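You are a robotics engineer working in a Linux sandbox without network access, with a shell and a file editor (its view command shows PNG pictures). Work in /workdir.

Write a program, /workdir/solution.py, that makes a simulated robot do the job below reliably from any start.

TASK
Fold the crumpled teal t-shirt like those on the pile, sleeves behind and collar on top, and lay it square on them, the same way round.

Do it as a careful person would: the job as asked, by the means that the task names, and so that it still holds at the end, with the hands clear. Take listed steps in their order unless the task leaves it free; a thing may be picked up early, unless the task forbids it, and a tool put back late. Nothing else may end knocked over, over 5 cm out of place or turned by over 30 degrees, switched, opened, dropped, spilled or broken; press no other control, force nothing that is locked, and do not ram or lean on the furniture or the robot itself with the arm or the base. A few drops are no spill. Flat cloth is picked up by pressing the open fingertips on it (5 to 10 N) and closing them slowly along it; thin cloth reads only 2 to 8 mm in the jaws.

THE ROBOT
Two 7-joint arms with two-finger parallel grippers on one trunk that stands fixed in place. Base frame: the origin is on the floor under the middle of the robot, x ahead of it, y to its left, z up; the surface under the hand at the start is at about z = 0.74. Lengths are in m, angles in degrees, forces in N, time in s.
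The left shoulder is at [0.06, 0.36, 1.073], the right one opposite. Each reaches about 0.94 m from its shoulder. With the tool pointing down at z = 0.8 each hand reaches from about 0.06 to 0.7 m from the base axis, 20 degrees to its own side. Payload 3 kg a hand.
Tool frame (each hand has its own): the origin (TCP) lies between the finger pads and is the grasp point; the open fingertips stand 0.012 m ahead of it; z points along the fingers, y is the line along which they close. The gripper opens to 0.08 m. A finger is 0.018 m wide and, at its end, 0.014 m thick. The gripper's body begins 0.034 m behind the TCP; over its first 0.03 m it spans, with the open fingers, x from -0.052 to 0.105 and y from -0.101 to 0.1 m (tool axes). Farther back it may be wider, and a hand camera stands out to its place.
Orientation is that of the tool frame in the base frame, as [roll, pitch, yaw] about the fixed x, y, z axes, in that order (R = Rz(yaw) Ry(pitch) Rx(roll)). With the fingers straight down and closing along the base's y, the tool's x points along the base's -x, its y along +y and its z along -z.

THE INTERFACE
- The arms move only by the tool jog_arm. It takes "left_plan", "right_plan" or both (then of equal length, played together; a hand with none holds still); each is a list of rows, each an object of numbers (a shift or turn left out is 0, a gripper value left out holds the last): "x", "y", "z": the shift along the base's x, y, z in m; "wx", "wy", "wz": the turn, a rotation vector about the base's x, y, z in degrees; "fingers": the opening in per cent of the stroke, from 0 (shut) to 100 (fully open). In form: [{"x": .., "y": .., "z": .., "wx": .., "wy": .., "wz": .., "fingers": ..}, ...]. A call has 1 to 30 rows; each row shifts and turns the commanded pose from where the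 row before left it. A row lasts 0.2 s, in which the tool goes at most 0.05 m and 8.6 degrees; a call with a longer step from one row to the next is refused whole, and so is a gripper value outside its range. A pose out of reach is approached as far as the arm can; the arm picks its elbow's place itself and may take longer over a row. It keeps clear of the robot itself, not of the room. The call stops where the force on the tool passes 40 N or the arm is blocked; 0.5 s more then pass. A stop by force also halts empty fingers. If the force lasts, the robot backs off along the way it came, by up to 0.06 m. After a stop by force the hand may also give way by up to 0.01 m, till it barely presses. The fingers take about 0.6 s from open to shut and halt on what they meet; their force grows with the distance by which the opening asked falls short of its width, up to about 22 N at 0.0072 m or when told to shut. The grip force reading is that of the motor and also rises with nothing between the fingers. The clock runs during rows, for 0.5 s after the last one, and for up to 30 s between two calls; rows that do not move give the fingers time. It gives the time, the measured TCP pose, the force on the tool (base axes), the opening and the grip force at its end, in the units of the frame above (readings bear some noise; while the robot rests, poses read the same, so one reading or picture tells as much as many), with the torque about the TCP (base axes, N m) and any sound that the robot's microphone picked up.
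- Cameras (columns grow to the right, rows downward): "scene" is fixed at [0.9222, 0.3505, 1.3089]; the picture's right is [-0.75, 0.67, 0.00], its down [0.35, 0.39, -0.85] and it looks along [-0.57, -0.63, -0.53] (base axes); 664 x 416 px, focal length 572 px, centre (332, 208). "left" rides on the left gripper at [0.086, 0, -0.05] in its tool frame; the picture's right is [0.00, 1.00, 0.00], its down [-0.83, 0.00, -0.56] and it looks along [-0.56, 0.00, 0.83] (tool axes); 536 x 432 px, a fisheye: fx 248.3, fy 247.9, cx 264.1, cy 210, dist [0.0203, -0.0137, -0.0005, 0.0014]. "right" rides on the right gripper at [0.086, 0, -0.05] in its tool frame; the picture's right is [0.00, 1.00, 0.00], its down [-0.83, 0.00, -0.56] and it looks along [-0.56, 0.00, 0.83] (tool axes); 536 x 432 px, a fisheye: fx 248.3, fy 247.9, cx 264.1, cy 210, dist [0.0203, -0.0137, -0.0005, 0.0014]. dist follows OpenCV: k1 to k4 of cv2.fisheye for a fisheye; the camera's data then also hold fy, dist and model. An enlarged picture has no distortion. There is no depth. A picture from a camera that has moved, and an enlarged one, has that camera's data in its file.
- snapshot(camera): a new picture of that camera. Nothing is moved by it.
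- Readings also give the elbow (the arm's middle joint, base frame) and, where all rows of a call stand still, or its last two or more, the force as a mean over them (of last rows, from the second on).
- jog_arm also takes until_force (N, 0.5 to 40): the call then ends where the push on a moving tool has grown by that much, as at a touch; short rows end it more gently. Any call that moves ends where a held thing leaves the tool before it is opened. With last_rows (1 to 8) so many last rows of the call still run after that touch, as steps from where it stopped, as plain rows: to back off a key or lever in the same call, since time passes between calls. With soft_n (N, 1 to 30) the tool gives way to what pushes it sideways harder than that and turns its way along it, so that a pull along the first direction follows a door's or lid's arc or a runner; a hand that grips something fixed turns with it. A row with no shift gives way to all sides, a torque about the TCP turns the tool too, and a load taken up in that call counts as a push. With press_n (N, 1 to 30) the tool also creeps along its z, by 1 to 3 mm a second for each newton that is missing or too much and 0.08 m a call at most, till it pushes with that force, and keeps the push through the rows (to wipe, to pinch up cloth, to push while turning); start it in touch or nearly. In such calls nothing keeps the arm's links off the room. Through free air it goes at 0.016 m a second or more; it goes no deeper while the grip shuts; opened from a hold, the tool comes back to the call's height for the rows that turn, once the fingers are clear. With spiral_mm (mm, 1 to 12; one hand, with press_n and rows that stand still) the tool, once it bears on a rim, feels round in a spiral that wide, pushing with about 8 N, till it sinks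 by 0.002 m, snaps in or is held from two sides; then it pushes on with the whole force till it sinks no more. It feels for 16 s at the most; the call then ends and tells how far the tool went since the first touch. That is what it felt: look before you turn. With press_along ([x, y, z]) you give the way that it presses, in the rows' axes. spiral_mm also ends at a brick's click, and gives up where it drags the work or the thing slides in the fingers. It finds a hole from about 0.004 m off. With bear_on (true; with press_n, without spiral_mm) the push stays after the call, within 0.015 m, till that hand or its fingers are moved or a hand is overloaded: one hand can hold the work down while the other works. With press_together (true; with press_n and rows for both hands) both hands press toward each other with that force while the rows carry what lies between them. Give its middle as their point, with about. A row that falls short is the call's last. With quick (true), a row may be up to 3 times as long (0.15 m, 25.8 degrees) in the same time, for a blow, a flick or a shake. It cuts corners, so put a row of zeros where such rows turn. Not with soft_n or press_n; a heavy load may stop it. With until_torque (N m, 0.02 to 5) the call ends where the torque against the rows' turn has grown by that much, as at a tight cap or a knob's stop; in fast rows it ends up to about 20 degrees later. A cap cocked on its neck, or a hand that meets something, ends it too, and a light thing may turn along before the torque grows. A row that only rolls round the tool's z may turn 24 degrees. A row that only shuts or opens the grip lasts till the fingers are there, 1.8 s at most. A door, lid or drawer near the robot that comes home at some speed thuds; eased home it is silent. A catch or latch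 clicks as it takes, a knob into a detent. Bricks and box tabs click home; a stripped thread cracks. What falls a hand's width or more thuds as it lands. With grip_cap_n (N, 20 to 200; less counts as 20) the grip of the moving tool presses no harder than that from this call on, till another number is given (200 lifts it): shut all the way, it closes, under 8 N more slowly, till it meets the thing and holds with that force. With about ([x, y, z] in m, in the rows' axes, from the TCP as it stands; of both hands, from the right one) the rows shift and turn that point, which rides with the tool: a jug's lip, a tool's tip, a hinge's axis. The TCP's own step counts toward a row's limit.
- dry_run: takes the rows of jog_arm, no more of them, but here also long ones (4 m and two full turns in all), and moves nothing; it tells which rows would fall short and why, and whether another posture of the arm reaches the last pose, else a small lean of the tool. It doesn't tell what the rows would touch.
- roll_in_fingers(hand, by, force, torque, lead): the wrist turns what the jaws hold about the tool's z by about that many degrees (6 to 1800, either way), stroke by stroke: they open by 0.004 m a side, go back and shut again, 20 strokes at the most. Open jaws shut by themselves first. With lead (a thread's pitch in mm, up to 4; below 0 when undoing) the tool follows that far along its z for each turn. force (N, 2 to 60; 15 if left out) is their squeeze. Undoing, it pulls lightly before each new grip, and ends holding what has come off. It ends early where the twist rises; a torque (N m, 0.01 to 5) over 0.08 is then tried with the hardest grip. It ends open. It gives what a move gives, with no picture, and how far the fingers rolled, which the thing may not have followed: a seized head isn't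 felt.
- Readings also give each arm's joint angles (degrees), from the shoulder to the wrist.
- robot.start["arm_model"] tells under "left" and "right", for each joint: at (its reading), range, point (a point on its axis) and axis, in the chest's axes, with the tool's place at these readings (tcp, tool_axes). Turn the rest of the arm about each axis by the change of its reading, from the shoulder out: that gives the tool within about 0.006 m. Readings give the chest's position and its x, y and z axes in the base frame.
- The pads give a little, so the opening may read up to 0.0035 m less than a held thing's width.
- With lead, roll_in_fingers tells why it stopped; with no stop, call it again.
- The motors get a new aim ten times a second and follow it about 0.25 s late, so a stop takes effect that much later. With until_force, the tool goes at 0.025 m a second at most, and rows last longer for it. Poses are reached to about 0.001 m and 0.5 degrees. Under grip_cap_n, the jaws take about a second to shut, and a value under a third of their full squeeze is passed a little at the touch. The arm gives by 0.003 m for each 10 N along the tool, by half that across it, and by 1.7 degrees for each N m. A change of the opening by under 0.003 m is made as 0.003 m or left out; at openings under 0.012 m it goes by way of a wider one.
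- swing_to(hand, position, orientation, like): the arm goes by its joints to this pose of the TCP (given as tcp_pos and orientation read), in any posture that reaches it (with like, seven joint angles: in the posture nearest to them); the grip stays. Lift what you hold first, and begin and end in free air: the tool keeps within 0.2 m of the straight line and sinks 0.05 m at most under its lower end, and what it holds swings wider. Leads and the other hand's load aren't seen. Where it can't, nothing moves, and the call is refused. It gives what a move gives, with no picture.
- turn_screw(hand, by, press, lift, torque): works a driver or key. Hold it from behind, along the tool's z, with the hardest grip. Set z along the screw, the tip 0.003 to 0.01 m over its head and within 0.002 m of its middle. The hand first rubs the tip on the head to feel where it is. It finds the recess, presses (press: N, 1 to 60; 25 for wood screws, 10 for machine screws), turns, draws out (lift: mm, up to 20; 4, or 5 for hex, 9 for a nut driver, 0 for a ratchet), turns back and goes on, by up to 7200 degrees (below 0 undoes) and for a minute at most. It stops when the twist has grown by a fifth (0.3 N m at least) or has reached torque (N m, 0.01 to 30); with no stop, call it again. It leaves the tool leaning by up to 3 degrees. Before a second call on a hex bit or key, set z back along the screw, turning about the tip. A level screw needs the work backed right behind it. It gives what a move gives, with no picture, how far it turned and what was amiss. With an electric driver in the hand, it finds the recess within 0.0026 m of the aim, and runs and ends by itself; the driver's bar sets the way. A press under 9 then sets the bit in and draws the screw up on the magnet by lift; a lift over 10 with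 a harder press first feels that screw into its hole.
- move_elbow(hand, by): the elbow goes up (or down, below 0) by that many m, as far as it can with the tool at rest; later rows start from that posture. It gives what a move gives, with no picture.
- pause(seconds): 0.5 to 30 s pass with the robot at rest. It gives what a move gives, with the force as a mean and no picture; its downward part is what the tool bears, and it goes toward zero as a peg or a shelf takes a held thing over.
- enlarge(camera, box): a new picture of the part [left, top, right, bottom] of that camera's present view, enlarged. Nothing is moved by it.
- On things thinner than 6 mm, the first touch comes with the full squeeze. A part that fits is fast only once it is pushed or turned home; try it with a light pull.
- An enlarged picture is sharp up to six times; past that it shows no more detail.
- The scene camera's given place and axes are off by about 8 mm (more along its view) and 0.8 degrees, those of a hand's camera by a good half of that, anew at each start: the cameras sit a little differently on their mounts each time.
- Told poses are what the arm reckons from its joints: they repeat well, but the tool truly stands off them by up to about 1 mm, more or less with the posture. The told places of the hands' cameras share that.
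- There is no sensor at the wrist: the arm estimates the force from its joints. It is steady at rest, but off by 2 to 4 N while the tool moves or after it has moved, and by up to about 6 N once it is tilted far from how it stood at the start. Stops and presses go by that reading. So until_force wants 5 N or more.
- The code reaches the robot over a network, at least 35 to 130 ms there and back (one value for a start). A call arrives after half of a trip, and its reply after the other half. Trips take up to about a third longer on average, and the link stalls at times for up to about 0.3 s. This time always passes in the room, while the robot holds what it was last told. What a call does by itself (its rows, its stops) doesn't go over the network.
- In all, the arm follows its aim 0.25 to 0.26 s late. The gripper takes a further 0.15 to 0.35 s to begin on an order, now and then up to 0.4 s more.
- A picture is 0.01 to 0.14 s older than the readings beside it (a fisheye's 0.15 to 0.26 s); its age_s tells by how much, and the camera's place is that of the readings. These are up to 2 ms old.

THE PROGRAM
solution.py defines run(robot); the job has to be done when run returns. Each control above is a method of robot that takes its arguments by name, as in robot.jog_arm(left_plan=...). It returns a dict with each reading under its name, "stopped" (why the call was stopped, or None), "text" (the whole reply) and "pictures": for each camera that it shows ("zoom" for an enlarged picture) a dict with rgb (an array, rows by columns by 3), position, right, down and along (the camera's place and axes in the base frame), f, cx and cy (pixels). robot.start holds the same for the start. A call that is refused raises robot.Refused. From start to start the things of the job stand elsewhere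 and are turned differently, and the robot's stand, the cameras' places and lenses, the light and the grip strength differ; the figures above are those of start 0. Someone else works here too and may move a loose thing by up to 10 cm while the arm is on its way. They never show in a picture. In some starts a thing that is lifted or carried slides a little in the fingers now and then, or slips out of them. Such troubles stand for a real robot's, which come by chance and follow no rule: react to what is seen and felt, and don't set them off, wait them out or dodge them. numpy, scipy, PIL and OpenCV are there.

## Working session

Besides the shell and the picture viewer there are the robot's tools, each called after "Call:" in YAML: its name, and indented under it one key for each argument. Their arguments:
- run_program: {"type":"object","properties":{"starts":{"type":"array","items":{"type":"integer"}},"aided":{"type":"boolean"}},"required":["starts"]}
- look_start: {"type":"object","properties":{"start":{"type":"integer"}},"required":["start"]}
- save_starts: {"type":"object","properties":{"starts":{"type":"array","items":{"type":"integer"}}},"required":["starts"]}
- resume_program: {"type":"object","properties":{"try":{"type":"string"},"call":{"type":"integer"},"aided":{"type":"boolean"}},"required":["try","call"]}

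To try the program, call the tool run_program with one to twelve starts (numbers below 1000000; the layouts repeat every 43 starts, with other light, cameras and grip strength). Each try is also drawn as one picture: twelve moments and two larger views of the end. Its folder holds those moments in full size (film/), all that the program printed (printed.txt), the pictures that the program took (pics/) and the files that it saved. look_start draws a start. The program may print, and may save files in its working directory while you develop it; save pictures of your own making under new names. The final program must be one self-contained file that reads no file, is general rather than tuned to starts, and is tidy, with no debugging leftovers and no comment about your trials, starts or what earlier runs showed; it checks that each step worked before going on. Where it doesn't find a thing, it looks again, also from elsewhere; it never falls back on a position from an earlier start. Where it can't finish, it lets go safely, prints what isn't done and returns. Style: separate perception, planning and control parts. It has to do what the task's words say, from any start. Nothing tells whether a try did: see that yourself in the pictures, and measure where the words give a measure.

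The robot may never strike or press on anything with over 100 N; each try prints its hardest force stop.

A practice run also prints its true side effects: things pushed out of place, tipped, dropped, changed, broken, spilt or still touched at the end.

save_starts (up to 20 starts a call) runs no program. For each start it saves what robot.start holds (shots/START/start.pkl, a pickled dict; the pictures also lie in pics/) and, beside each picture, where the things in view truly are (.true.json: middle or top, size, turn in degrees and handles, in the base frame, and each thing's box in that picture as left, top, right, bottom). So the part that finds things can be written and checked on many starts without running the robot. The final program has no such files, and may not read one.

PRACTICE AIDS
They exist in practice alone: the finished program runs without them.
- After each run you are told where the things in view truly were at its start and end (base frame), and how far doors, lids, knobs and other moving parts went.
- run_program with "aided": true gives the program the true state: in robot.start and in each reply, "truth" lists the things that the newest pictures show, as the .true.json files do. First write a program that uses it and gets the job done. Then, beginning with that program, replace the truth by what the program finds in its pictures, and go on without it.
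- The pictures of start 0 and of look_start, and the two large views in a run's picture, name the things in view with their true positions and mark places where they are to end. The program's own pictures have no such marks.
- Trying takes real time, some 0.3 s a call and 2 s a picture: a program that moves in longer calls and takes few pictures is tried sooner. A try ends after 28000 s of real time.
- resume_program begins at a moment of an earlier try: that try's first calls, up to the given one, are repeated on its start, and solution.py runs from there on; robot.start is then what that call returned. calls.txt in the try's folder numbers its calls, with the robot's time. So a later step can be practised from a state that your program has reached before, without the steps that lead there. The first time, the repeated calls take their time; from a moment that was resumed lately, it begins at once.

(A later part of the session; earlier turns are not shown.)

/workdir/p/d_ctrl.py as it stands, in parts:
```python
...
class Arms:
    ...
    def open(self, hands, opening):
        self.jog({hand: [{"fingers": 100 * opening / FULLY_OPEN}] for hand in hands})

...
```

```bash
cd /workdir; cat p/b_perc.py; cat tools/m.py; cat tools/n.sh
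```

```text
# ---------------------------------------------------------------- perception

CELL = 0.002
ORIGIN = np.array([0.1, -0.9])
SHAPE = (500, 750)
GRID = ORIGIN + CELL * np.stack(np.indices(SHAPE), -1)


def project(picture, points):
    """Pixels at which a fisheye picture shows points of the base frame."""
    d = points - picture["position"]
    x, y, z = d @ picture["right"], d @ picture["down"], d @ picture["along"]
    r = np.hypot(x, y) + 1e-12
    t = np.arctan2(r, z)
    t = t * np.polyval([*picture["dist"][::-1], 1.0], t * t)
    return np.stack([picture["cx"] + picture["f"] * t * x / r,
                     picture["cy"] + picture["fy"] * t * y / r], -1)


def top_view(picture, z):
    """The picture redrawn on GRID, as if all that it shows lay at height z."""
    uv = project(picture, np.dstack([GRID, np.full(SHAPE, z)])).astype(np.float32)
    return cv2.remap(picture["rgb"], uv[..., 0], uv[..., 1], cv2.INTER_LINEAR)


def remounted(picture, error):
    """The picture with its camera shifted (m) and turned (rad) in its own axes."""
    axes = np.array([picture["right"], picture["down"], picture["along"]])
    right, down, along = Rotation.from_rotvec(error[3:]).as_matrix().T @ axes
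    return dict(picture, position=picture["position"] + error[:3] @ axes, right=right, down=down, along=along)


def calibrate(pictures, pixels, guess):
    """How the camera truly sits on its mount, the place of a point seen in all pictures, the worst misfit."""
    spread = np.array([0.004] * 3 + [0.008] * 3)

    def misfit(v):
        off = [project(remounted(p, v[:6]), v[6:]) - px for p, px in zip(pictures, pixels)]
        return np.concatenate([np.ravel(off) / 0.3, v[:6] / spread])

    fit = optimize.least_squares(misfit, [0] * 6 + [*guess], x_scale=0.01, loss="soft_l1", f_scale=2.0)
    return fit.x[:6], fit.x[6:], 0.3 * np.abs(fit.fun[:-6]).max()


def morph(mask, operation, radius):
    n = 2 * int(round(radius / CELL)) + 1
    disc = cv2.getStructuringElement(cv2.MORPH_ELLIPSE, (n, n))
    return cv2.morphologyEx(mask.astype(np.uint8), operation, disc) > 0


def teal_mask(view):
    r, g, b = cv2.GaussianBlur(view.astype(np.float32), (0, 0), 0.7).transpose(2, 0, 1)
    return morph((g - r > 0.22 * g + 2) & (b - r > 0.15 * b) & (b < 1.35 * g), cv2.MORPH_OPEN, 0.002)


class Cloth:
    """The silhouette of a teal thing seen from above, and the light print on it."""

    def __init__(self, view, mask):
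        self.mask = mask
        self.points = GRID[mask]
        self.middle = self.points.mean(0)
        self.area = len(self.points) * CELL ** 2
        contours, _ = cv2.findContours(mask.astype(np.uint8), cv2.RETR_EXTERNAL, cv2.CHAIN_APPROX_NONE)
        self.rim = ORIGIN + CELL * max(contours, key=len)[:, 0, ::-1]
        red, green = view[mask][:, 0].astype(float), view[mask][:, 1].astype(float)
        light = np.clip((red - np.median(red) - 0.25 * np.median(green)) / (0.8 * np.median(green)), 0, 1)
        light *= morph(mask, cv2.MORPH_ERODE, 0.008)[mask]
        self.printed = light.sum() * CELL ** 2 > 0.0004
        self.print_middle = light @ self.points / max(light.sum(), 1e-9)

    def tip(self, point, radius=0.03):
        """The outward direction at a point of the rim, and how sharp the rim is there (0.5: a right angle)."""
        near = self.points[distance(self.points, point) < radius]
        return unit(point - near.mean(0)), 1 - len(near) * CELL ** 2 / (0.5 * np.pi * radius ** 2)

    def tips(self):
        """The corners of the rim, sharpest first."""
        found = []
        for sharpness, index in sorted(((self.tip(p)[1], k) for k, p in enumerate(self.rim[::2])), reverse=True):
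            point = self.rim[2 * index]
            if (sharpness > 0.15 or not found) and all(distance(point, q) > 0.05 for q in found):
                found.append(point)
        return found

    def farthest(self, towards):
        reach = self.rim @ unit(towards)
        lead = self.rim[reach > reach.max() - 0.003]
        lead = lead[distance(lead, self.rim[reach.argmax()]) < 0.02]
        return lead[distance(lead, lead.mean(0)).argmin()]

    def off_rim(self, a, b):
        """How far the line from a to b strays from the rim."""
        return max(distance(self.rim, p).min() for p in np.linspace(a, b, 15))

    def span(self, frame, u=None, v=None):
        """Where the cloth begins and ends along the line of a frame with the given u, or the given v."""
        local = frame.local(self.points)
        line = local[np.abs(local[:, 1] - v) < 0.004, 0] if u is None else local[np.abs(local[:, 0] - u) < 0.004, 1]
        if not len(line):
            raise Trouble("the shirt does not lie where it should")
        return line.min(), line.max()

    def box(self):
        """The frame at the middle of the rectangle round it, and that rectangle's length and width."""
        middle, size, turn = cv2.minAreaRect((self.rim * 1000).astype(np.float32))
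        if turn > 45:
            size, turn = size[::-1], turn - 90
        return Frame(np.array(middle) / 1000, turn), np.array(size) / 1000 + CELL


def find_cloths(picture, z, hidden=None):
    """The teal things in a picture, largest first; hidden masks a part of GRID."""
    view = top_view(picture, z)
    mask = ndimage.binary_fill_holes(teal_mask(view))
    if hidden is not None:
        mask = morph(mask & ~hidden, cv2.MORPH_OPEN, 0.004)
    labels, _ = ndimage.label(mask)
    areas = np.bincount(labels.ravel()) * CELL ** 2
    return [Cloth(view, labels == k) for k in np.argsort(-areas) if k and areas[k] > 0.008]


def footprint(picture, z, frame, size, top):
    """The part of a top view at height z that a block on the table covers."""
    corners = np.array([frame.at(u, v) for u in (-size[1] / 2, size[1] / 2) for v in (-size[0] / 2, size[0] / 2)])
    eye = picture["position"]
    seen = [eye[:2] + (corners - eye[:2]) * (eye[2] - z) / (eye[2] - height) for height in (TABLE_Z, top)]
    mask = np.zeros(SHAPE, np.uint8)
    hull = cv2.convexHull(np.round((np.vstack(seen) - ORIGIN)[:, ::-1] / CELL).astype(np.int32))
    return cv2.fillConvexPoly(mask, hull, 1) > 0


def find_folded(picture, z, near, within, hidden=None):
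    """The folded, printed shirt that lies nearest to a point, or None."""
    def is_folded(cloth):
        size = cloth.box()[1]
        return cloth.printed and cloth.area > 0.8 * size.prod() and 0.14 < size.min() and size.max() < 0.3

    found = [c for c in find_cloths(picture, z, hidden) if is_folded(c) and distance(c.middle, near) < within]
    return min(found, key=lambda c: distance(c.middle, near), default=None)


def front_edge(picture, behind):
    """The x of the table's front edge: the first step of colour from a point on it towards the robot."""
    view = top_view(picture, TABLE_Z)
    band = np.abs(GRID[0, :, 1] - behind[1]) < 0.1
    covered = morph(teal_mask(view), cv2.MORPH_DILATE, 0.012)
    shade = np.log(np.where(covered[..., None], np.nan, view + 10.0))[:, band]
    steps = np.abs(np.median(np.nan_to_num(shade[5:] - shade[:-5]), axis=1)).sum(1)
    xs = GRID[:-5, 0, 0] + 2.5 * CELL
    first = np.flatnonzero((steps > 0.18) & (xs < behind[0]))
    if not len(first):
        return None
    rows = np.arange(max(first[-1] - 5, 0), first[-1] + 1)
    return float(xs[rows[steps[rows].argmax()]])


def find_hem(cloth):
    """The hem's two corners (the left one first, looking towards the collar), or None."""
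    best, best_misfit = None, 0.03
    tips = cloth.tips()
    for a in tips:
        for b in tips:
            if abs(distance(a, b) - SHIRT_WIDTH) < 0.045:
                frame = Frame((a + b) / 2, heading(a - b) - 90)
                misfit = max(cloth.off_rim(a, b), *(cloth.off_rim(p, p + 0.12 * frame.up) for p in (a, b)))
                if misfit < best_misfit and frame.local(cloth.middle)[1] > 0.12:
                    best, best_misfit = (a, b), misfit
    return best


def flat_frame(cloth, hem):
    """The frame at the hem's middle if the shirt lies flat and face up with its sleeves out, else None."""
    middle = (hem[0] + hem[1]) / 2
    rough = Frame(middle, heading(cloth.print_middle - middle))
    middle = rough.at(np.mean([cloth.span(rough, v=v) for v in (0.03, 0.06, 0.09)]), 0)
    u, v = rough.local(cloth.rim).T
    halves = [(s * u > 0.02) & (s * u < 0.09) for s in (1, -1)]
    collar = [cloth.rim[np.argmax(v + half)] for half in halves]
    frame = Frame(middle, heading(sum(collar) / 2 - middle))
    u, v = frame.local(cloth.rim).T
    widths = [np.ptp(cloth.span(frame, v=level)) for level in (0.04, 0.1, 0.16, 0.22)]
    checks = (all(abs(frame.local(tip)[1] - SHIRT_LENGTH) < 0.025 for tip in collar),
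              abs(distance(*collar) - 0.11) < 0.03,
              abs(frame.local(cloth.print_middle)[0]) < 0.014,
              np.abs(np.subtract(widths, SHIRT_WIDTH)).max() < 0.025,
              min(u[v > 0.25].max(), -u[v > 0.25].min()) > SHIRT_WIDTH / 2 + 0.008)
    note('  flat', checks, np.array([frame.local(t) for t in collar]), frame.local(cloth.print_middle), np.array(widths), u.max(), u.min(), frame.origin, frame.yaw)  #DBG
    return frame if all(checks) else None



def strip_frame(strip):
    """The frame at the hem's middle of a shirt whose sides are folded under."""
    rough = Frame(strip.middle, 0)
    low, high = (rough.at(np.mean(strip.span(rough, v=v)), v) for v in (-0.1, 0.14))
    rough = Frame(low, heading(high - low))
    return Frame(rough.at(0, strip.span(rough, u=0)[0]), rough.yaw)
import sys,pickle,glob,cv2,numpy as np,os
sys.path.insert(0,'tools')
from geo import *
# m.py run[:s1,s2] size name... : montage; names with a leading @ are drawn as top views round the shirt; rows = starts
run,_,only=sys.argv[1].partition(':')
runs=sorted(glob.glob(f'runs/{int(run):03d}_*'),key=lambda r:int(r.split('start')[1]))
if only: runs=[r for r in runs if r.split('start')[1] in only.split(',')]
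S=int(sys.argv[2]);ims=[];HALF=float(os.environ.get('HALF',0.3))
def teal(v):
    r,g,b=v.astype(float).transpose(2,0,1); return (g-r>0.22*g+2)&(b-r>0.15*b)&(b<1.35*g)
for r in runs:
    for n in sys.argv[3:]:
        fs=sorted(glob.glob(f'{r}/{n.lstrip("@^")}.pkl'),key=os.path.getmtime) or [None]
        for f in fs:
            im=np.zeros((S,S,3),np.uint8)
            if f:
                pic=pickle.load(open(f,'rb'))
                if n[0] in '@^':
                    z=0.745 if n[0]=='@' else 0.795
                    t=[t for t in (pic.get('truth') or []) if t['name']=='teal t-shirt']
                    c=pic.get('centre') if pic.get('centre') is not None else np.round(t[0]['centre'],2) if t else np.round(pic['position'],2)
                    x1,y1=c[0]+HALF,c[1]+HALF; res=2*HALF/S
                    a=top(pic,z,x1-2*HALF,x1,y1-2*HALF,y1,res)[:S,:S,::-1]
                    im[:a.shape[0],:a.shape[1]]=np.clip(a*(225/max(np.percentile(a.max(2),90),60)),0,255)
                    px=lambda p:(int((y1-p[1])/res),int((x1-p[0])/res))
                    if t and not os.environ.get('NOT'):
                        for k,p in enumerate(t[0]['own_corners']+[t[0]['neck']]):
                            q=px(p); cv2.circle(im,q,2,(0,0,255),1); cv2.putText(im,['H0','H1','S1','S0','N'][k],(q[0]+4,q[1]),0,0.35,(0,0,255),1)
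                    mk=f[:-4]+'.marks'
                    if os.path.exists(mk):
                        for m in pickle.load(open(mk,'rb')):
                            m=np.array(m,float).reshape(-1,2)
                            if len(m)==1: cv2.drawMarker(im,px(m[0]),(0,255,255),cv2.MARKER_CROSS,8)
                            else: cv2.polylines(im,[np.array([px(q) for q in m])],len(m)>2,(255,0,255),1)
                else:
                    a=pic['rgb'][:,:,::-1]; k=S/max(a.shape[:2]); a=cv2.resize(a,None,fx=k,fy=k,interpolation=cv2.INTER_AREA)[:S,:S]
                    im[:a.shape[0],:a.shape[1]]=np.clip(a*1.3,0,255)
            cv2.putText(im,r.split('start')[1]+' '+(os.path.basename(f)[:-4] if f else ''),(4,14),0,0.5,(255,0,0),1); ims.append(im)
n=int(os.environ.get('COLS',min(len(ims),1980//S)))
while len(ims)%n: ims.append(ims[0]*0)
cv2.imwrite('view/a.png',np.vstack([np.hstack(ims[i:i+n]) for i in range(0,len(ims),n)]))
for r in runs/$1*; do echo "== $r"; grep -v "${2:-pinch\|^ \|flat}" $r/notes.txt | sed 's/np.True_/1/g; s/np.False_/0/g; s/, /,/g; s/0\.\([0-9]\)/.\1/g' | cut -c1-260; done
```

```bash
cd /workdir; cat exp_c0.py; ls runs | tail -20; for s in 10 16 19 27; do echo == $s; cat runs/050_start$s/notes.txt | cut -c1-330 | tail -22; done
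```

```text
def own(arms, frame): note('  own', [frame.local(np.array(c[:2])).round(3).tolist() for c in (truth(arms) or {}).get('own_corners', [])], (truth(arms) or {}).get('top_z'))
def start(robot):
    arms = Arms(robot); arms.mount_error = np.array([4.804, 0.979, 0.188, 0.099, -1.741, 1.51]) / 1000
    site = Site(Frame([0.599, -0.396], 1.1), np.array([0.225, 0.187]), 0.786, 0.365)
    site.shirt = np.array([0.68, 0])
    return arms, site
def sides_under(arms, site, cloth, frame, widths):
    for far in ("right", "left"):
        handle(arms, side_fold(cloth, frame, far, widths), 0.028, 0.025)
        before, cloth = cloth, see_shirt(arms, site)
        frame = Frame(frame.at(frame.local(cloth.print_middle)[0] - frame.local(before.print_middle)[0], 0), frame.yaw)
        own(arms, frame)
        note('sides', np.array([cloth.span(frame, v=v) for v in np.linspace(0.04, 0.36, 5)]).T, frame.origin, frame.yaw)
    return cloth, frame
def zoom(arms, name, point, half=0.2):
    pic = arms.robot.start['pictures'].get('scene') if 'pictures' in arms.robot.start else None
    d = np.array(point) - [0.9222, 0.3505, 1.3089]
    x, y, z = d @ [-0.75, 0.67, 0], d @ [0.35, 0.39, -0.85], d @ [-0.57, -0.63, -0.53]
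    c = np.array([332 + 572 * x / z, 208 + 572 * y / z]); r = 572 * half / z
    box = [max(c[0] - r, 0), max(c[1] - r, 0), min(c[0] + r, 663), min(c[1] + r, 415)]
    keep(name, arms.robot.enlarge(camera='scene', box=[int(b) for b in box]), 'zoom')
def report(arms, site, c):
    f = site.pile
    note('  truth', [(f.local(np.array(t['centre'][:2])).round(3).tolist(), [f.local(np.array(c[:2])).round(3).tolist() for c in t.get('corners', [])], t.get('top_z')) for t in LAST.get('truth') or [] if 'shirt' in t['name']]); own(arms, f)
    note('spans', np.array([c.span(f, v=v) for v in (-0.09, -0.04, 0.01, 0.06)]).T, np.array([c.span(f, u=u) for u in (-0.06, 0, 0.06)]).T, f.local(c.print_middle))
def strip_frame(cloth):
    rough = Frame(cloth.middle, 0)
    a, b = (rough.at(np.mean(cloth.span(rough, v=v)), v) for v in (-0.12, 0.15))
    rough = Frame(a, heading(b - a))
    return Frame(rough.at(0, cloth.span(rough, u=0)[0]), rough.yaw)
def fold_onto(site, cloth, frame, inset, lean):
    length = site.size[0] + 0.006
    pile, rise = site.pile, site.top - TABLE_Z
    v = frame.local(cloth.rim)[:, 1].max() - length
    spots = {hand: u - inset * SIDE[hand] for hand, u in zip(HANDS, cloth.span(frame, v=v)[::-1])}
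    grips = [Grip(hand, frame.at(spots[hand], v), frame.yaw - 90 * SIDE[hand], -SIDE[hand] * frame.left, lean=-lean * SIDE[hand] * frame.left) for hand in HANDS]
    def at(place, ahead, up):
        return {h: reach_for(h, [*place.at(spots[h], ahead), TOUCH_Z + up], place.yaw - 90 * SIDE[h], -lean * SIDE[h] * place.left) for h in HANDS}
    near = -site.size[0] / 2 + 0.006
    hang = length - 0.01
    return grips, [at(frame, v + 0.02, 0.1), at(frame, v + 0.05, rise + hang + 0.01), at(pile, near + hang, rise + hang + 0.01)], \
        [at(pile, near + 0.55 * hang, rise + 0.55 * hang), at(pile, near + 0.02, rise + 0.04), at(pile, near, rise + 0.014)], [at(pile, near - 0.02, rise + 0.024), at(pile, near - 0.025, rise + 0.11)]
def roll_fold(site, cloth, frame, inset, high, ahead, extra):
    length = site.size[0] + 0.006
    v = frame.local(cloth.rim)[:, 1].max() - length
    drop = v - cloth.span(frame, u=0)[0]
    grips = [Grip(hand, frame.at(u - inset * SIDE[hand], v), frame.yaw - 90 * SIDE[hand], -SIDE[hand] * frame.left, lean=-10 * SIDE[hand] * frame.left) for hand, u in zip(HANDS, cloth.span(frame, v=v)[::-1])]
    def at(a, up): return {g.hand: g.pose(TOUCH_Z + up, a * frame.up) for g in grips}
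    end = ahead - np.sqrt(drop ** 2 - high ** 2) - drop - extra
    note('drop', drop, 'end', end)
    return grips, [at(0.04, 0.6 * high), at(0.1, high), at(ahead, high), at(end + 0.12, high), at(end + 0.03, 0.04), at(end, 0.014)], [at(end - 0.02, 0.024), at(end - 0.025, 0.11)]
def packet_report(arms, site):
    packet = see_shirt(arms, site, FOLDED_Z, 0.4)
    f, size = packet.box(); own(arms, f)
    note('packet', f.origin, f.yaw, size, packet.area / size.prod(), f.local(packet.print_middle), np.array([packet.span(f, v=v) for v in (-0.09, -0.04, 0.01, 0.06)]).T)
    return packet
def pinch2(arms, grips, opening, press, steps, floor=TOUCH_Z, first=True):
    if first:
        for grip in grips: arms.travel(grip.hand, grip.pose(floor + 0.13), 35)
    arms.follow([{grip.hand: grip.pose(floor + 0.04) for grip in grips}], step=0.025, opening=opening)
    arms.open([g.hand for g in grips], opening)
    arms.follow([{grip.hand: grip.pose(floor + 0.007) for grip in grips}], until_force=12)
    rows = [{}] * 5 + [{"fingers": 100 * w / 0.08} for w in np.linspace(opening, 0.013, steps + 1)[1:]] + [{"fingers": 0}]
    arms.jog({grip.hand: rows for grip in grips}, press_n=press)
    return [(round(arms.pose(g.hand)[2], 4), arms.state[g.hand + "_grip_width"]) for g in grips]
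038_start5
039_start5
040_start5
041_start5
042_start5
043_start5
044_start5
045_start5
046_start5
047_start5
048_start5
049_start5
050_start1
050_start10
050_start16
050_start19
050_start22
050_start23
050_start27
050_start34
== 10
[5] cal 4 [2.161, 1.78, 0.376, -7.311, -5.554, -11.77] [0.512, -0.596, 0.783] 0.487 pile [0.547, -0.597] 1.169 [0.225, 0.186] edges [0.311, 0.309, 0.307, 0.311, 0.311, 0.309]
[6] spread heap hem None printed False area 0.032
[6]   pinch {'right': ([0.598, -0.421, 0.758, 17.6, -0.247, 0.446], 0.0034)}
[7] spread long hem None printed False area 0.053
[7]   pinch {'left': ([0.545, 0.041, 0.759, -5.201, 0.163, -0.416], 0.0034), 'right': ([0.566, -0.412, 0.754, 14.5, -0.025, 0.097], 0.0032)}
[8] spread triangle hem None printed False area 0.084
[8]   pinch {'left': ([0.724, 0.001, 0.755, -60.8, 0.146, -0.262], 0.0032), 'right': ([0.484, -0.358, 0.757, -5.0, 0.208, 0.082], 0.0029)}
[9] spread heap hem [[0.472, 0.01], [0.464, -0.304]] printed False area 0.105
[9]   pinch {'left': ([0.479, 0.001, 0.756, -143.3, -0.2, 0.101], 0.0029), 'right': ([0.474, -0.294, 0.754, 138.4, 0.199, 0.224], 0.0027)}
[10]   flat (True, np.True_, np.True_, np.True_, np.True_) [[0.052, 0.419], [-0.052, 0.421]] [0.006, 0.274] [0.321, 0.319, 0.319, 0.321] 0.191 -0.2 [0.455, -0.001] 2.92
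[10]   pinch {'right': ([0.857, -0.066, 0.757, 183.2, 22.066, 1.234], 0.0038), 'left': ([0.457, -0.093, 0.755, 2.7, 0.0, -0.0], 0.0021)}
[11]   own [[0.155, -0.0], [-0.021, 0.003], [-0.013, 0.345], [0.168, 0.305]]
[11] sides [[-0.072, -0.07, -0.074, -0.078, -0.084], [0.164, 0.165, 0.166, 0.184, 0.182]]
[11]   pinch {'left': ([0.845, 0.097, 0.757, -177.0, 14.28, 0.748], 0.0036), 'right': ([0.455, 0.081, 0.755, 3.1, 0.394, 0.121], 0.0025)}
[12]   own [[0.032, 0.007], [-0.011, 0.01], [-0.011, 0.345], [0.045, 0.343]]
[12] sides [[-0.067, -0.069, -0.073, -0.076, -0.078], [0.089, 0.087, 0.085, 0.083, 0.089]]
[14] pushed right [0.0, 1.0] 0.396 [0.547, -0.198] 1.193 True
[15]   pinch {'left': ([0.66, 0.054, 0.757, -88.238, 0.926, -14.178], 0.0065), 'right': ([0.664, -0.041, 0.757, 91.288, -0.219, 14.099], 0.0069)}
[16]   truth [[0.081, -0.125], [-0.083, -0.129], [-0.083, 0.07], [0.086, 0.073]] own [[0.018, 0.054], [-0.038, 0.012], [-0.017, 0.005], [0.028, 0.014]] neck [0.002, 0.084] 0.835 est [0.0, -0.003]
[16] stacked [-0.094, 0.085, -0.131, 0.101] [0.0, -0.058] 0.894
[16] TROUBLE stopped in row 6 (right hand): the force on the tool passed its limit at 40 N (the readings are from after the stop); the commanded pose is now the measured one
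== 16
[5] cal 4 [0.53, 2.395, 0.574, -1.05, -9.434, 5.973] [0.611, -0.394, 0.78] 0.129 pile [0.648, -0.394] 0.0 [0.222, 0.186] edges [0.415, 0.415, 0.415, 0.415, 0.417, 0.415]
[6] spread heap hem None printed False area 0.032
[6]   pinch {'right': ([0.684, -0.214, 0.758, 3.101, 0.283, 0.316], 0.0034)}
[7] spread long hem None printed False area 0.056
[7]   pinch {'left': ([0.55, 0.241, 0.757, 4.099, 0.328, -0.378], 0.0036), 'right': ([0.541, -0.214, 0.754, 9.9, 0.411, -0.03], 0.0029)}
[8] spread triangle hem None printed False area 0.084
[8]   pinch {'left': ([0.725, 0.144, 0.754, -57.6, -0.115, -0.192], 0.003), 'right': ([0.496, -0.22, 0.758, -5.9, 0.089, -0.11], 0.0034)}
[9] spread heap hem [[0.46, 0.146], [0.476, -0.172]] printed False area 0.103
[9]   pinch {'left': ([0.47, 0.136, 0.755, -135.3, 0.423, -0.285], 0.0019), 'right': ([0.484, -0.162, 0.754, 141.7, 0.202, 0.095], 0.003)}
[10]   flat (True, np.True_, np.True_, np.True_, np.True_) [[0.051, 0.422], [-0.051, 0.423]] [0.008, 0.276] [0.311, 0.309, 0.309, 0.309] 0.202 -0.183 [0.452, -0.005] -2.709
[10]   pinch {'right': ([0.84, -0.11, 0.756, 177.018, 10.097, -0.328], 0.0042), 'left': ([0.46, -0.097, 0.755, -2.6, -0.1, 0.005], 0.0038)}
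[11]   own [[0.153, -0.011], [-0.025, 0.003], [0.01, 0.347], [0.178, 0.324]]
[11] sides [[-0.086, -0.083, -0.079, -0.083, -0.091], [0.152, 0.156, 0.158, 0.192, 0.197]]
[11]   pinch {'left': ([0.855, 0.054, 0.757, -182.707, 24.051, -1.608], 0.004), 'right': ([0.462, 0.078, 0.755, -2.699, 0.309, 0.186], 0.0025)}
[12]   own [[0.038, -0.0], [-0.023, 0.007], [0.012, 0.344], [0.051, 0.342]]
[12] sides [[-0.08, -0.08, -0.082, -0.084, -0.09], [0.091, 0.089, 0.086, 0.086, 0.09]]
[14] pushed right [0.0, 1.0] 0.16 [0.646, -0.23] 2.386 True
[15]   pinch {'left': ([0.664, 0.025, 0.758, -93.963, -0.681, -14.087], 0.007), 'right': ([0.657, -0.067, 0.758, 86.226, 1.515, 14.031], 0.0076)}
[16]   truth [[-0.084, -0.141], [-0.098, 0.056], [0.096, 0.075], [0.082, -0.125]] own [[0.06, 0.078], [-0.047, 0.052], [-0.008, 0.017], [0.03, -0.001]] neck [-0.007, 0.071] 0.822 est [0.002, -0.002]
[16] stacked [-0.103, 0.093, -0.135, 0.099] [0.004, -0.065] 0.853
[16] TROUBLE stopped in row 8 (right hand): the force on the tool passed its limit at 40 N (the readings are from after the stop); the commanded pose is now the measured one
== 19
[5] cal 4 [2.414, 0.606, 0.137, -4.019, 2.428, -11.704] [0.613, -0.595, 0.777] 0.303 pile [0.647, -0.596] 1.169 [0.221, 0.184] edges [0.415, 0.413, 0.411, 0.417, 0.417, 0.415]
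[6] spread heap hem None printed False area 0.031
[6]   pinch {'right': ([0.573, -0.42, 0.759, 166.4, -0.121, -0.074], 0.0037)}
[7] spread long hem None printed False area 0.051
[7]   pinch {'left': ([0.548, 0.037, 0.758, -2.7, 0.295, -0.114], 0.0037), 'right': ([0.552, -0.414, 0.755, 13.8, 0.242, -0.147], 0.002)}
[8] spread triangle hem None printed False area 0.082
[8]   pinch {'left': ([0.722, -0.004, 0.754, -61.4, 0.0, 0.0], 0.002), 'right': ([0.498, -0.357, 0.756, -3.999, 0.313, 0.179], 0.0027)}
[9]   flat (False, np.False_, np.True_, np.True_, np.True_) [[0.082, 0.32], [-0.082, 0.285]] [-0.006, 0.237] [0.314, 0.314, 0.314, 0.316] 0.2 -0.236 [0.464, -0.153] 6.118
[9] spread heap hem [[0.458, 0.0], [0.47, -0.306]] printed True area 0.101
[9]   pinch {'left': ([0.469, -0.009, 0.754, -129.1, 0.141, 0.015], 0.0027), 'right': ([0.479, -0.296, 0.755, 134.0, -0.0, -0.0], 0.0037)}
[10]   flat (True, np.True_, np.True_, np.True_, np.True_) [[0.05, 0.422], [-0.05, 0.423]] [0.008, 0.274] [0.306, 0.306, 0.308, 0.31] 0.202 -0.188 [0.457, -0.008] -1.597
[10]   pinch {'right': ([0.849, -0.105, 0.756, 177.913, 14.394, -0.427], 0.0037), 'left': ([0.461, -0.098, 0.755, -1.5, 0.297, -0.108], 0.002)}
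[11]   own [[0.163, -0.005], [-0.023, 0.015], [-0.008, 0.336], [0.174, 0.303]]
[11] sides [[-0.083, -0.072, -0.076, -0.078, -0.082], [0.158, 0.162, 0.164, 0.208, 0.188]]
[11]   pinch {'left': ([0.859, 0.056, 0.757, -181.264, 24.088, -0.814], 0.0037), 'right': ([0.468, 0.072, 0.755, -1.7, 0.503, 0.085], 0.0037)}
[12]   own [[0.041, 0.004], [-0.021, 0.016], [-0.013, 0.335], [0.043, 0.358]]
[12] sides [[-0.08, -0.076, -0.077, -0.081, -0.083], [0.088, 0.085, 0.083, 0.081, 0.081]]
[14] pushed right [0.0, 1.0] 0.375 [0.647, -0.217] 1.219 True
[15]   pinch {'left': ([0.67, 0.03, 0.758, -92.675, -0.462, -14.094], 0.0065), 'right': ([0.666, -0.064, 0.757, 87.275, 0.871, 14.175], 0.0065)}
[16]   truth [[-0.077, -0.118], [-0.099, 0.07], [0.09, 0.076], [0.079, -0.118]] own [[0.039, 0.085], [-0.035, 0.057], [-0.002, 0.014], [0.032, 0.031]] neck [-0.004, 0.087] 0.821 est [0.001, -0.004]
[16] stacked [-0.098, 0.086, -0.119, 0.102] [0.003, -0.053] 0.868
[16] TROUBLE stopped in row 6 (right hand): the force on the tool passed its limit at 40 N (the readings are from after the stop); the commanded pose is now the measured one
== 27
[5] cal 4 [-1.848, -0.169, -0.115, -4.541, -11.309, -3.835] [0.412, -0.545, 0.785] 0.451 pile [0.446, -0.545] 1.169 [0.223, 0.185] edges [0.211, 0.209, 0.205, 0.211, 0.211, 0.207]
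[6] spread heap hem None printed False area 0.031
[6]   pinch {'right': ([0.402, -0.403, 0.758, 171.701, 0.524, 0.126], 0.0032)}
[7] spread long hem None printed False area 0.054
[7]   pinch {'left': ([0.538, 0.089, 0.757, -1.9, 0.193, -0.207], 0.0032), 'right': ([0.553, -0.362, 0.754, 14.801, 0.066, 0.535], 0.0014)}
[8] spread triangle hem None printed False area 0.085
[8]   pinch {'left': ([0.719, 0.069, 0.755, -56.5, 0.166, -0.25], 0.0022), 'right': ([0.501, -0.303, 0.757, -30.399, 0.44, 0.553], 0.0029)}
[9] spread heap hem [[0.456, 0.06], [0.462, -0.254]] printed False area 0.102
[9]   pinch {'left': ([0.466, 0.05, 0.755, -133.699, -0.059, -0.496], 0.0022), 'right': ([0.472, -0.244, 0.754, 134.802, 0.708, 0.139], 0.0032)}
[10]   flat (True, np.True_, np.True_, np.True_, np.True_) [[0.05, 0.43], [-0.05, 0.428]] [0.006, 0.286] [0.316, 0.314, 0.314, 0.316] 0.202 -0.191 [0.389, -0.003] 0.674
[10]   pinch {'right': ([0.795, -0.084, 0.754, 180.201, 0.499, 0.202], 0.004), 'left': ([0.399, -0.094, 0.755, 0.7, 0.3, 0.004], 0.0029)}
[11]   own [[0.146, 0.014], [-0.02, 0.018], [-0.012, 0.345], [0.162, 0.323]]
[11] sides [[-0.08, -0.069, -0.07, -0.071, -0.076], [0.158, 0.161, 0.164, 0.211, 0.194]]
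[11]   pinch {'left': ([0.793, 0.076, 0.755, -179.6, 0.3, 0.002], 0.0036), 'right': ([0.401, 0.077, 0.754, 0.6, 0.4, 0.004], 0.0025)}
[12]   own [[0.08, 0.018], [-0.01, 0.022], [-0.003, 0.344], [0.062, 0.361]]
[12] sides [[-0.07, -0.063, -0.064, -0.065, -0.066], [0.098, 0.087, 0.084, 0.085, 0.094]]
[14] pushed right [0.0, 1.0] 0.337 [0.445, -0.202] 1.193 True
[15]   pinch {'left': ([0.602, 0.039, 0.758, -88.914, 0.951, -13.985], 0.0076), 'right': ([0.603, -0.054, 0.756, 91.539, 0.114, 14.008], 0.0043)}
[16]   truth [[0.083, -0.155], [-0.07, -0.148], [-0.076, 0.046], [0.092, 0.046]] own [[0.066, 0.015], [-0.058, -0.011], [-0.008, -0.018], [0.013, -0.02]] neck [0.007, 0.053] 0.829 est [0.002, -0.004]
[16] stacked [-0.099, 0.092, -0.153, 0.101] [0.001, -0.087] 0.859
[16] TROUBLE the shirt sticks out over the pile
```

```bash
cd /workdir; NOT=1 HALF=0.18 COLS=4 python3 tools/m.py 50:10,16,19,27 400 ^14 ^16; python3 - <<'E'
import pickle
p=pickle.load(open('runs/050_start19/16.pkl','rb'))
for t in p['truth']: print(t)
E
```

```text
{'name': 'teal t-shirt', 'centre': [0.632, -0.217, 0.797], 'corners': [[0.535, -0.297, 0.797], [0.723, -0.315, 0.799], [0.725, -0.126, 0.787], [0.531, -0.142, 0.799]], 'top_z': 0.821, 'own_corners': [[0.735, -0.177, 0.792], [0.709, -0.252, 0.793], [0.665, -0.22, 0.788], [0.681, -0.185, 0.794]], 'lies_open': 0.25, 'neck': [0.738, -0.22, 0.785]}
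{'name': 'folded teal t-shirt', 'centre': [0.651, -0.218, 0.771], 'size': [0.189, 0.229, 0.021], 'yaw': -89.0, 'tilt': 0, 'foot_top_z': [0.761, 0.782]}
{'name': 'folded teal t-shirt', 'centre': [0.662, -0.22, 0.75], 'size': [0.189, 0.229, 0.021], 'yaw': -89.0, 'tilt': 0, 'foot_top_z': [0.738, 0.762]}
{'name': 'shaft oiler', 'centre': [0.505, 0.588, 0.781], 'size': [0.026, 0.026, 0.082], 'yaw': -97.0, 'tilt': 0, 'foot_top_z': [0.74, 0.822]}
{'name': 'grease pot', 'centre': [0.573, 0.588, 0.763], 'size': [0.039, 0.039, 0.047], 'yaw': -83.0, 'tilt': 0, 'foot_top_z': [0.74, 0.787]}
```

View /workdir/view/a.png

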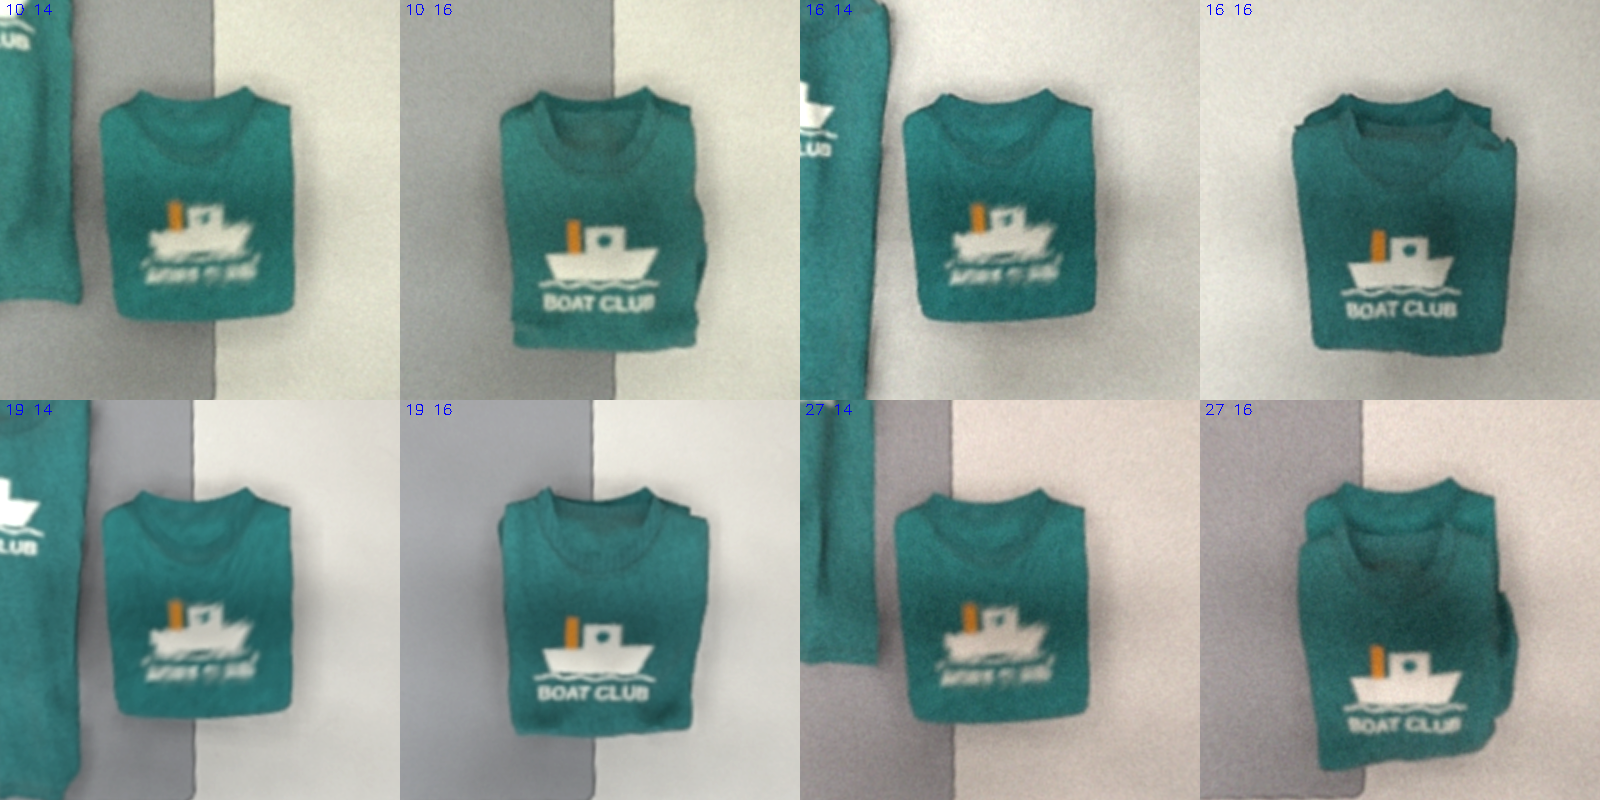

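```bash
cd /workdir; tail -22 runs/050_start19/calls.txt | cut -c1-220; tail -14 runs/050_start19/log.txt | cut -c1-420; grep -n "push" -i p_old2/*.py | head; ls exp*
```

```text
124 292.5 s jog_arm
125 293.5 s jog_arm
126 300.0 s jog_arm
127 302.0 s jog_arm
128 305.3 s swing_to
129 307.4 s swing_to
130 308.9 s jog_arm
131 309.0 s snapshot
132 313.1 s swing_to
133 314.1 s jog_arm
134 317.1 s jog_arm
135 318.8 s jog_arm
136 320.2 s jog_arm
137 321.6 s jog_arm
138 324.7 s swing_to
139 328.1 s swing_to
140 329.6 s jog_arm
141 332.6 s jog_arm
142 334.8 s jog_arm
143 336.1 s jog_arm
144 337.3 s jog_arm
145 340.4 s swing_to
t=313.1 wall=1266 swing right [34.0, 42.0, -0.0, 83.0, -33.0, 82.0, -43.0] [34.0, 42.0, -0.0, 83.0, -32.0, 82.0, -44.0] stop=None l:[0.361, 0.42, 1.1, -44.8, -0.0, -0.0] w=0.0173 g=0.0 E=[-0.11, 0.33, 1.35] q3=-0.8 r:[0.647, -0.09, 0.901, 89.964, -0.109, -40.0] w=0.0799 g=0.1 E=[0.29, -0.21, 1.25] q3=-0.4 
t=314.1 wall=1267 {} stop=None l:[0.36, 0.42, 1.1, -44.8, -0.0, -0.0] w=0.0173 g=0.1 E=[-0.11, 0.33, 1.35] q3=-0.8 r:[0.647, -0.09, 0.821, 89.864, -0.179, -40.1] w=0.0799 g=0.1 E=[0.3, -0.2, 1.22] q3=-0.6 
t=317.1 wall=1269 {'until_force': 12} stop=None l:[0.36, 0.42, 1.1, -44.8, -0.0, -0.0] w=0.0173 g=0.1 E=[-0.11, 0.33, 1.35] q3=-0.8 r:[0.648, -0.091, 0.761, 89.964, -0.109, -40.1] w=0.0799 g=0.0 E=[0.32, -0.19, 1.18] q3=-0.8 
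t=318.8 wall=1279 {} stop=stopped in row 6 (right hand): the force on the tool passed its limit at 40 N (the readings are from after the stop); the commanded pose is now the measured one l:[0.361, 0.42, 1.1, -44.8, -0.0, -0.0] w=0.0173 g=0.0 E=[-0.11, 0.33, 1.35] q3=-0.8 r:[0.648, -0.15, 0.764, 90.018, 0.512, -39.9] w=0.0799 g=0.0 E=[0.32, -0.21, 1.21] q3=-2.5 stops so far: 1, the hardest at 40 N | stopped in row 6 (
t=320.2 wall=1282 {} stop=None l:[0.36, 0.42, 1.1, -44.8, -0.0, -0.0] w=0.0303 g=0.0 E=[-0.11, 0.33, 1.35] q3=-0.8 r:[0.648, -0.15, 0.764, 90.017, 0.512, -39.8] w=0.0299 g=0.0 E=[0.32, -0.21, 1.21] q3=-2.5 stops so far: 1, the hardest at 40 N
t=321.6 wall=1288 {} stop=None l:[0.361, 0.42, 1.1, -44.8, -0.0, -0.0] w=0.0303 g=0.1 E=[-0.11, 0.33, 1.35] q3=-0.8 r:[0.648, -0.15, 0.907, 90.117, 0.582, -39.7] w=0.0299 g=0.0 E=[0.28, -0.24, 1.28] q3=-1.5 stops so far: 1, the hardest at 40 N
t=324.7 wall=1290 swing right [3.0, -47.0, 7.0, 155.0, 5.0, 72.0, -39.0] [4.0, -47.0, 6.0, 155.0, 5.0, 72.0, -38.0] stop=None l:[0.361, 0.42, 1.1, -44.8, -0.0, -0.0] w=0.0303 g=0.0 E=[-0.11, 0.33, 1.35] q3=-0.8 r:[0.36, -0.3, 1.1, 45.0, -0.071, -0.071] w=0.0299 g=0.0 E=[-0.11, -0.36, 1.35] q3=6.2 stops so far: 1, the hardest at 40 N
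t=328.1 wall=1293 swing right [34.0, 42.0, -0.0, 83.0, -33.0, 82.0, -43.0] [32.0, 42.0, 2.0, 83.0, -34.0, 82.0, -43.0] stop=None l:[0.36, 0.42, 1.1, -44.8, -0.0, -0.0] w=0.0303 g=0.1 E=[-0.11, 0.33, 1.35] q3=-0.8 r:[0.647, -0.09, 0.901, 89.964, -0.109, -40.1] w=0.0299 g=0.1 E=[0.29, -0.21, 1.25] q3=1.9 stops so far: 1, the hardest at 40 N
t=329.6 wall=1295 {} stop=None l:[0.36, 0.42, 1.1, -44.8, -0.0, -0.0] w=0.0303 g=0.0 E=[-0.11, 0.33, 1.35] q3=-0.8 r:[0.648, -0.091, 0.822, 89.872, 0.078, -39.8] w=0.0799 g=0.0 E=[0.31, -0.2, 1.22] q3=1.5 stops so far: 1, the hardest at 40 N
t=332.6 wall=1298 {'until_force': 12} stop=None l:[0.36, 0.42, 1.1, -44.8, -0.0, -0.0] w=0.0303 g=0.1 E=[-0.11, 0.33, 1.35] q3=-0.8 r:[0.648, -0.09, 0.761, 89.963, -0.109, -40.2] w=0.0799 g=0.1 E=[0.32, -0.19, 1.18] q3=1.1 stops so far: 1, the hardest at 40 N
t=334.8 wall=1307 {} stop=stopped in row 9 (right hand): the force on the tool passed its limit at 40 N (the readings are from after the stop); the commanded pose is now the measured one l:[0.361, 0.419, 1.1, -44.9, 0.0, 0.0] w=0.0303 g=0.1 E=[-0.11, 0.33, 1.35] q3=-0.8 r:[0.648, -0.188, 0.766, 89.937, 0.039, -40.2] w=0.0799 g=0.1 E=[0.32, -0.23, 1.22] q3=-3.1 stops so far: 2, the hardest at 40 N | stopped in row 9 (
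t=336.1 wall=1312 {} stop=None l:[0.36, 0.42, 1.1, -44.8, 0.0, 0.0] w=0.0303 g=0.1 E=[-0.11, 0.33, 1.35] q3=-0.8 r:[0.648, -0.188, 0.766, 90.036, 0.109, -40.1] w=0.0296 g=0.0 E=[0.32, -0.23, 1.22] q3=-3.1 stops so far: 2, the hardest at 40 N
t=337.3 wall=1317 {} stop=None l:[0.361, 0.42, 1.1, -44.8, 0.0, 0.0] w=0.0303 g=0.1 E=[-0.11, 0.33, 1.35] q3=-0.8 r:[0.648, -0.187, 0.884, 90.272, 0.356, -39.799] w=0.0296 g=0.0 E=[0.28, -0.25, 1.28] q3=-2.1 stops so far: 2, the hardest at 40 N
t=340.4 wall=1320 swing right [3.0, -47.0, 7.0, 155.0, 5.0, 72.0, -39.0] [4.0, -47.0, 6.0, 155.0, 5.0, 72.0, -38.0] stop=None l:[0.361, 0.42, 1.1, -44.8, 0.0, 0.0] w=0.0303 g=0.2 E=[-0.11, 0.33, 1.35] q3=-0.8 r:[0.36, -0.3, 1.1, 45.0, 0.212, -0.071] w=0.0296 g=0.1 E=[-0.12, -0.36, 1.35] q3=6.2 stops so far: 2, the hardest at 40 N
p_old2/c_plan.py:251:def pushing_paths(site, towards, by, loaded):
p_old2/c_plan.py:252:    """The hand that can push the pile farthest; its paths down beside the pile, forward and away; how far it gets."""
p_old2/e_job.py:179:    """Pushes the pile to a goal, along one axis after the other."""
p_old2/e_job.py:186:            hand, (approach, lower, push, leave), by = pushing_paths(site, towards, by, loaded)
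p_old2/e_job.py:193:                arms.follow(push, step=0.015)
p_old2/e_job.py:197:            note('pushed', towards, by, site.pile.origin, site.pile.yaw)  #DBG
exp.py
exp0.py
exp_b.py
exp_b2.py
exp_b3.py
exp_c0.py
exp_c1.py
exp_c2.py
exp_c3.py
exp_c4.py
exp_c5.py
exp_d.py
exp_full.py
exp_t.py
```

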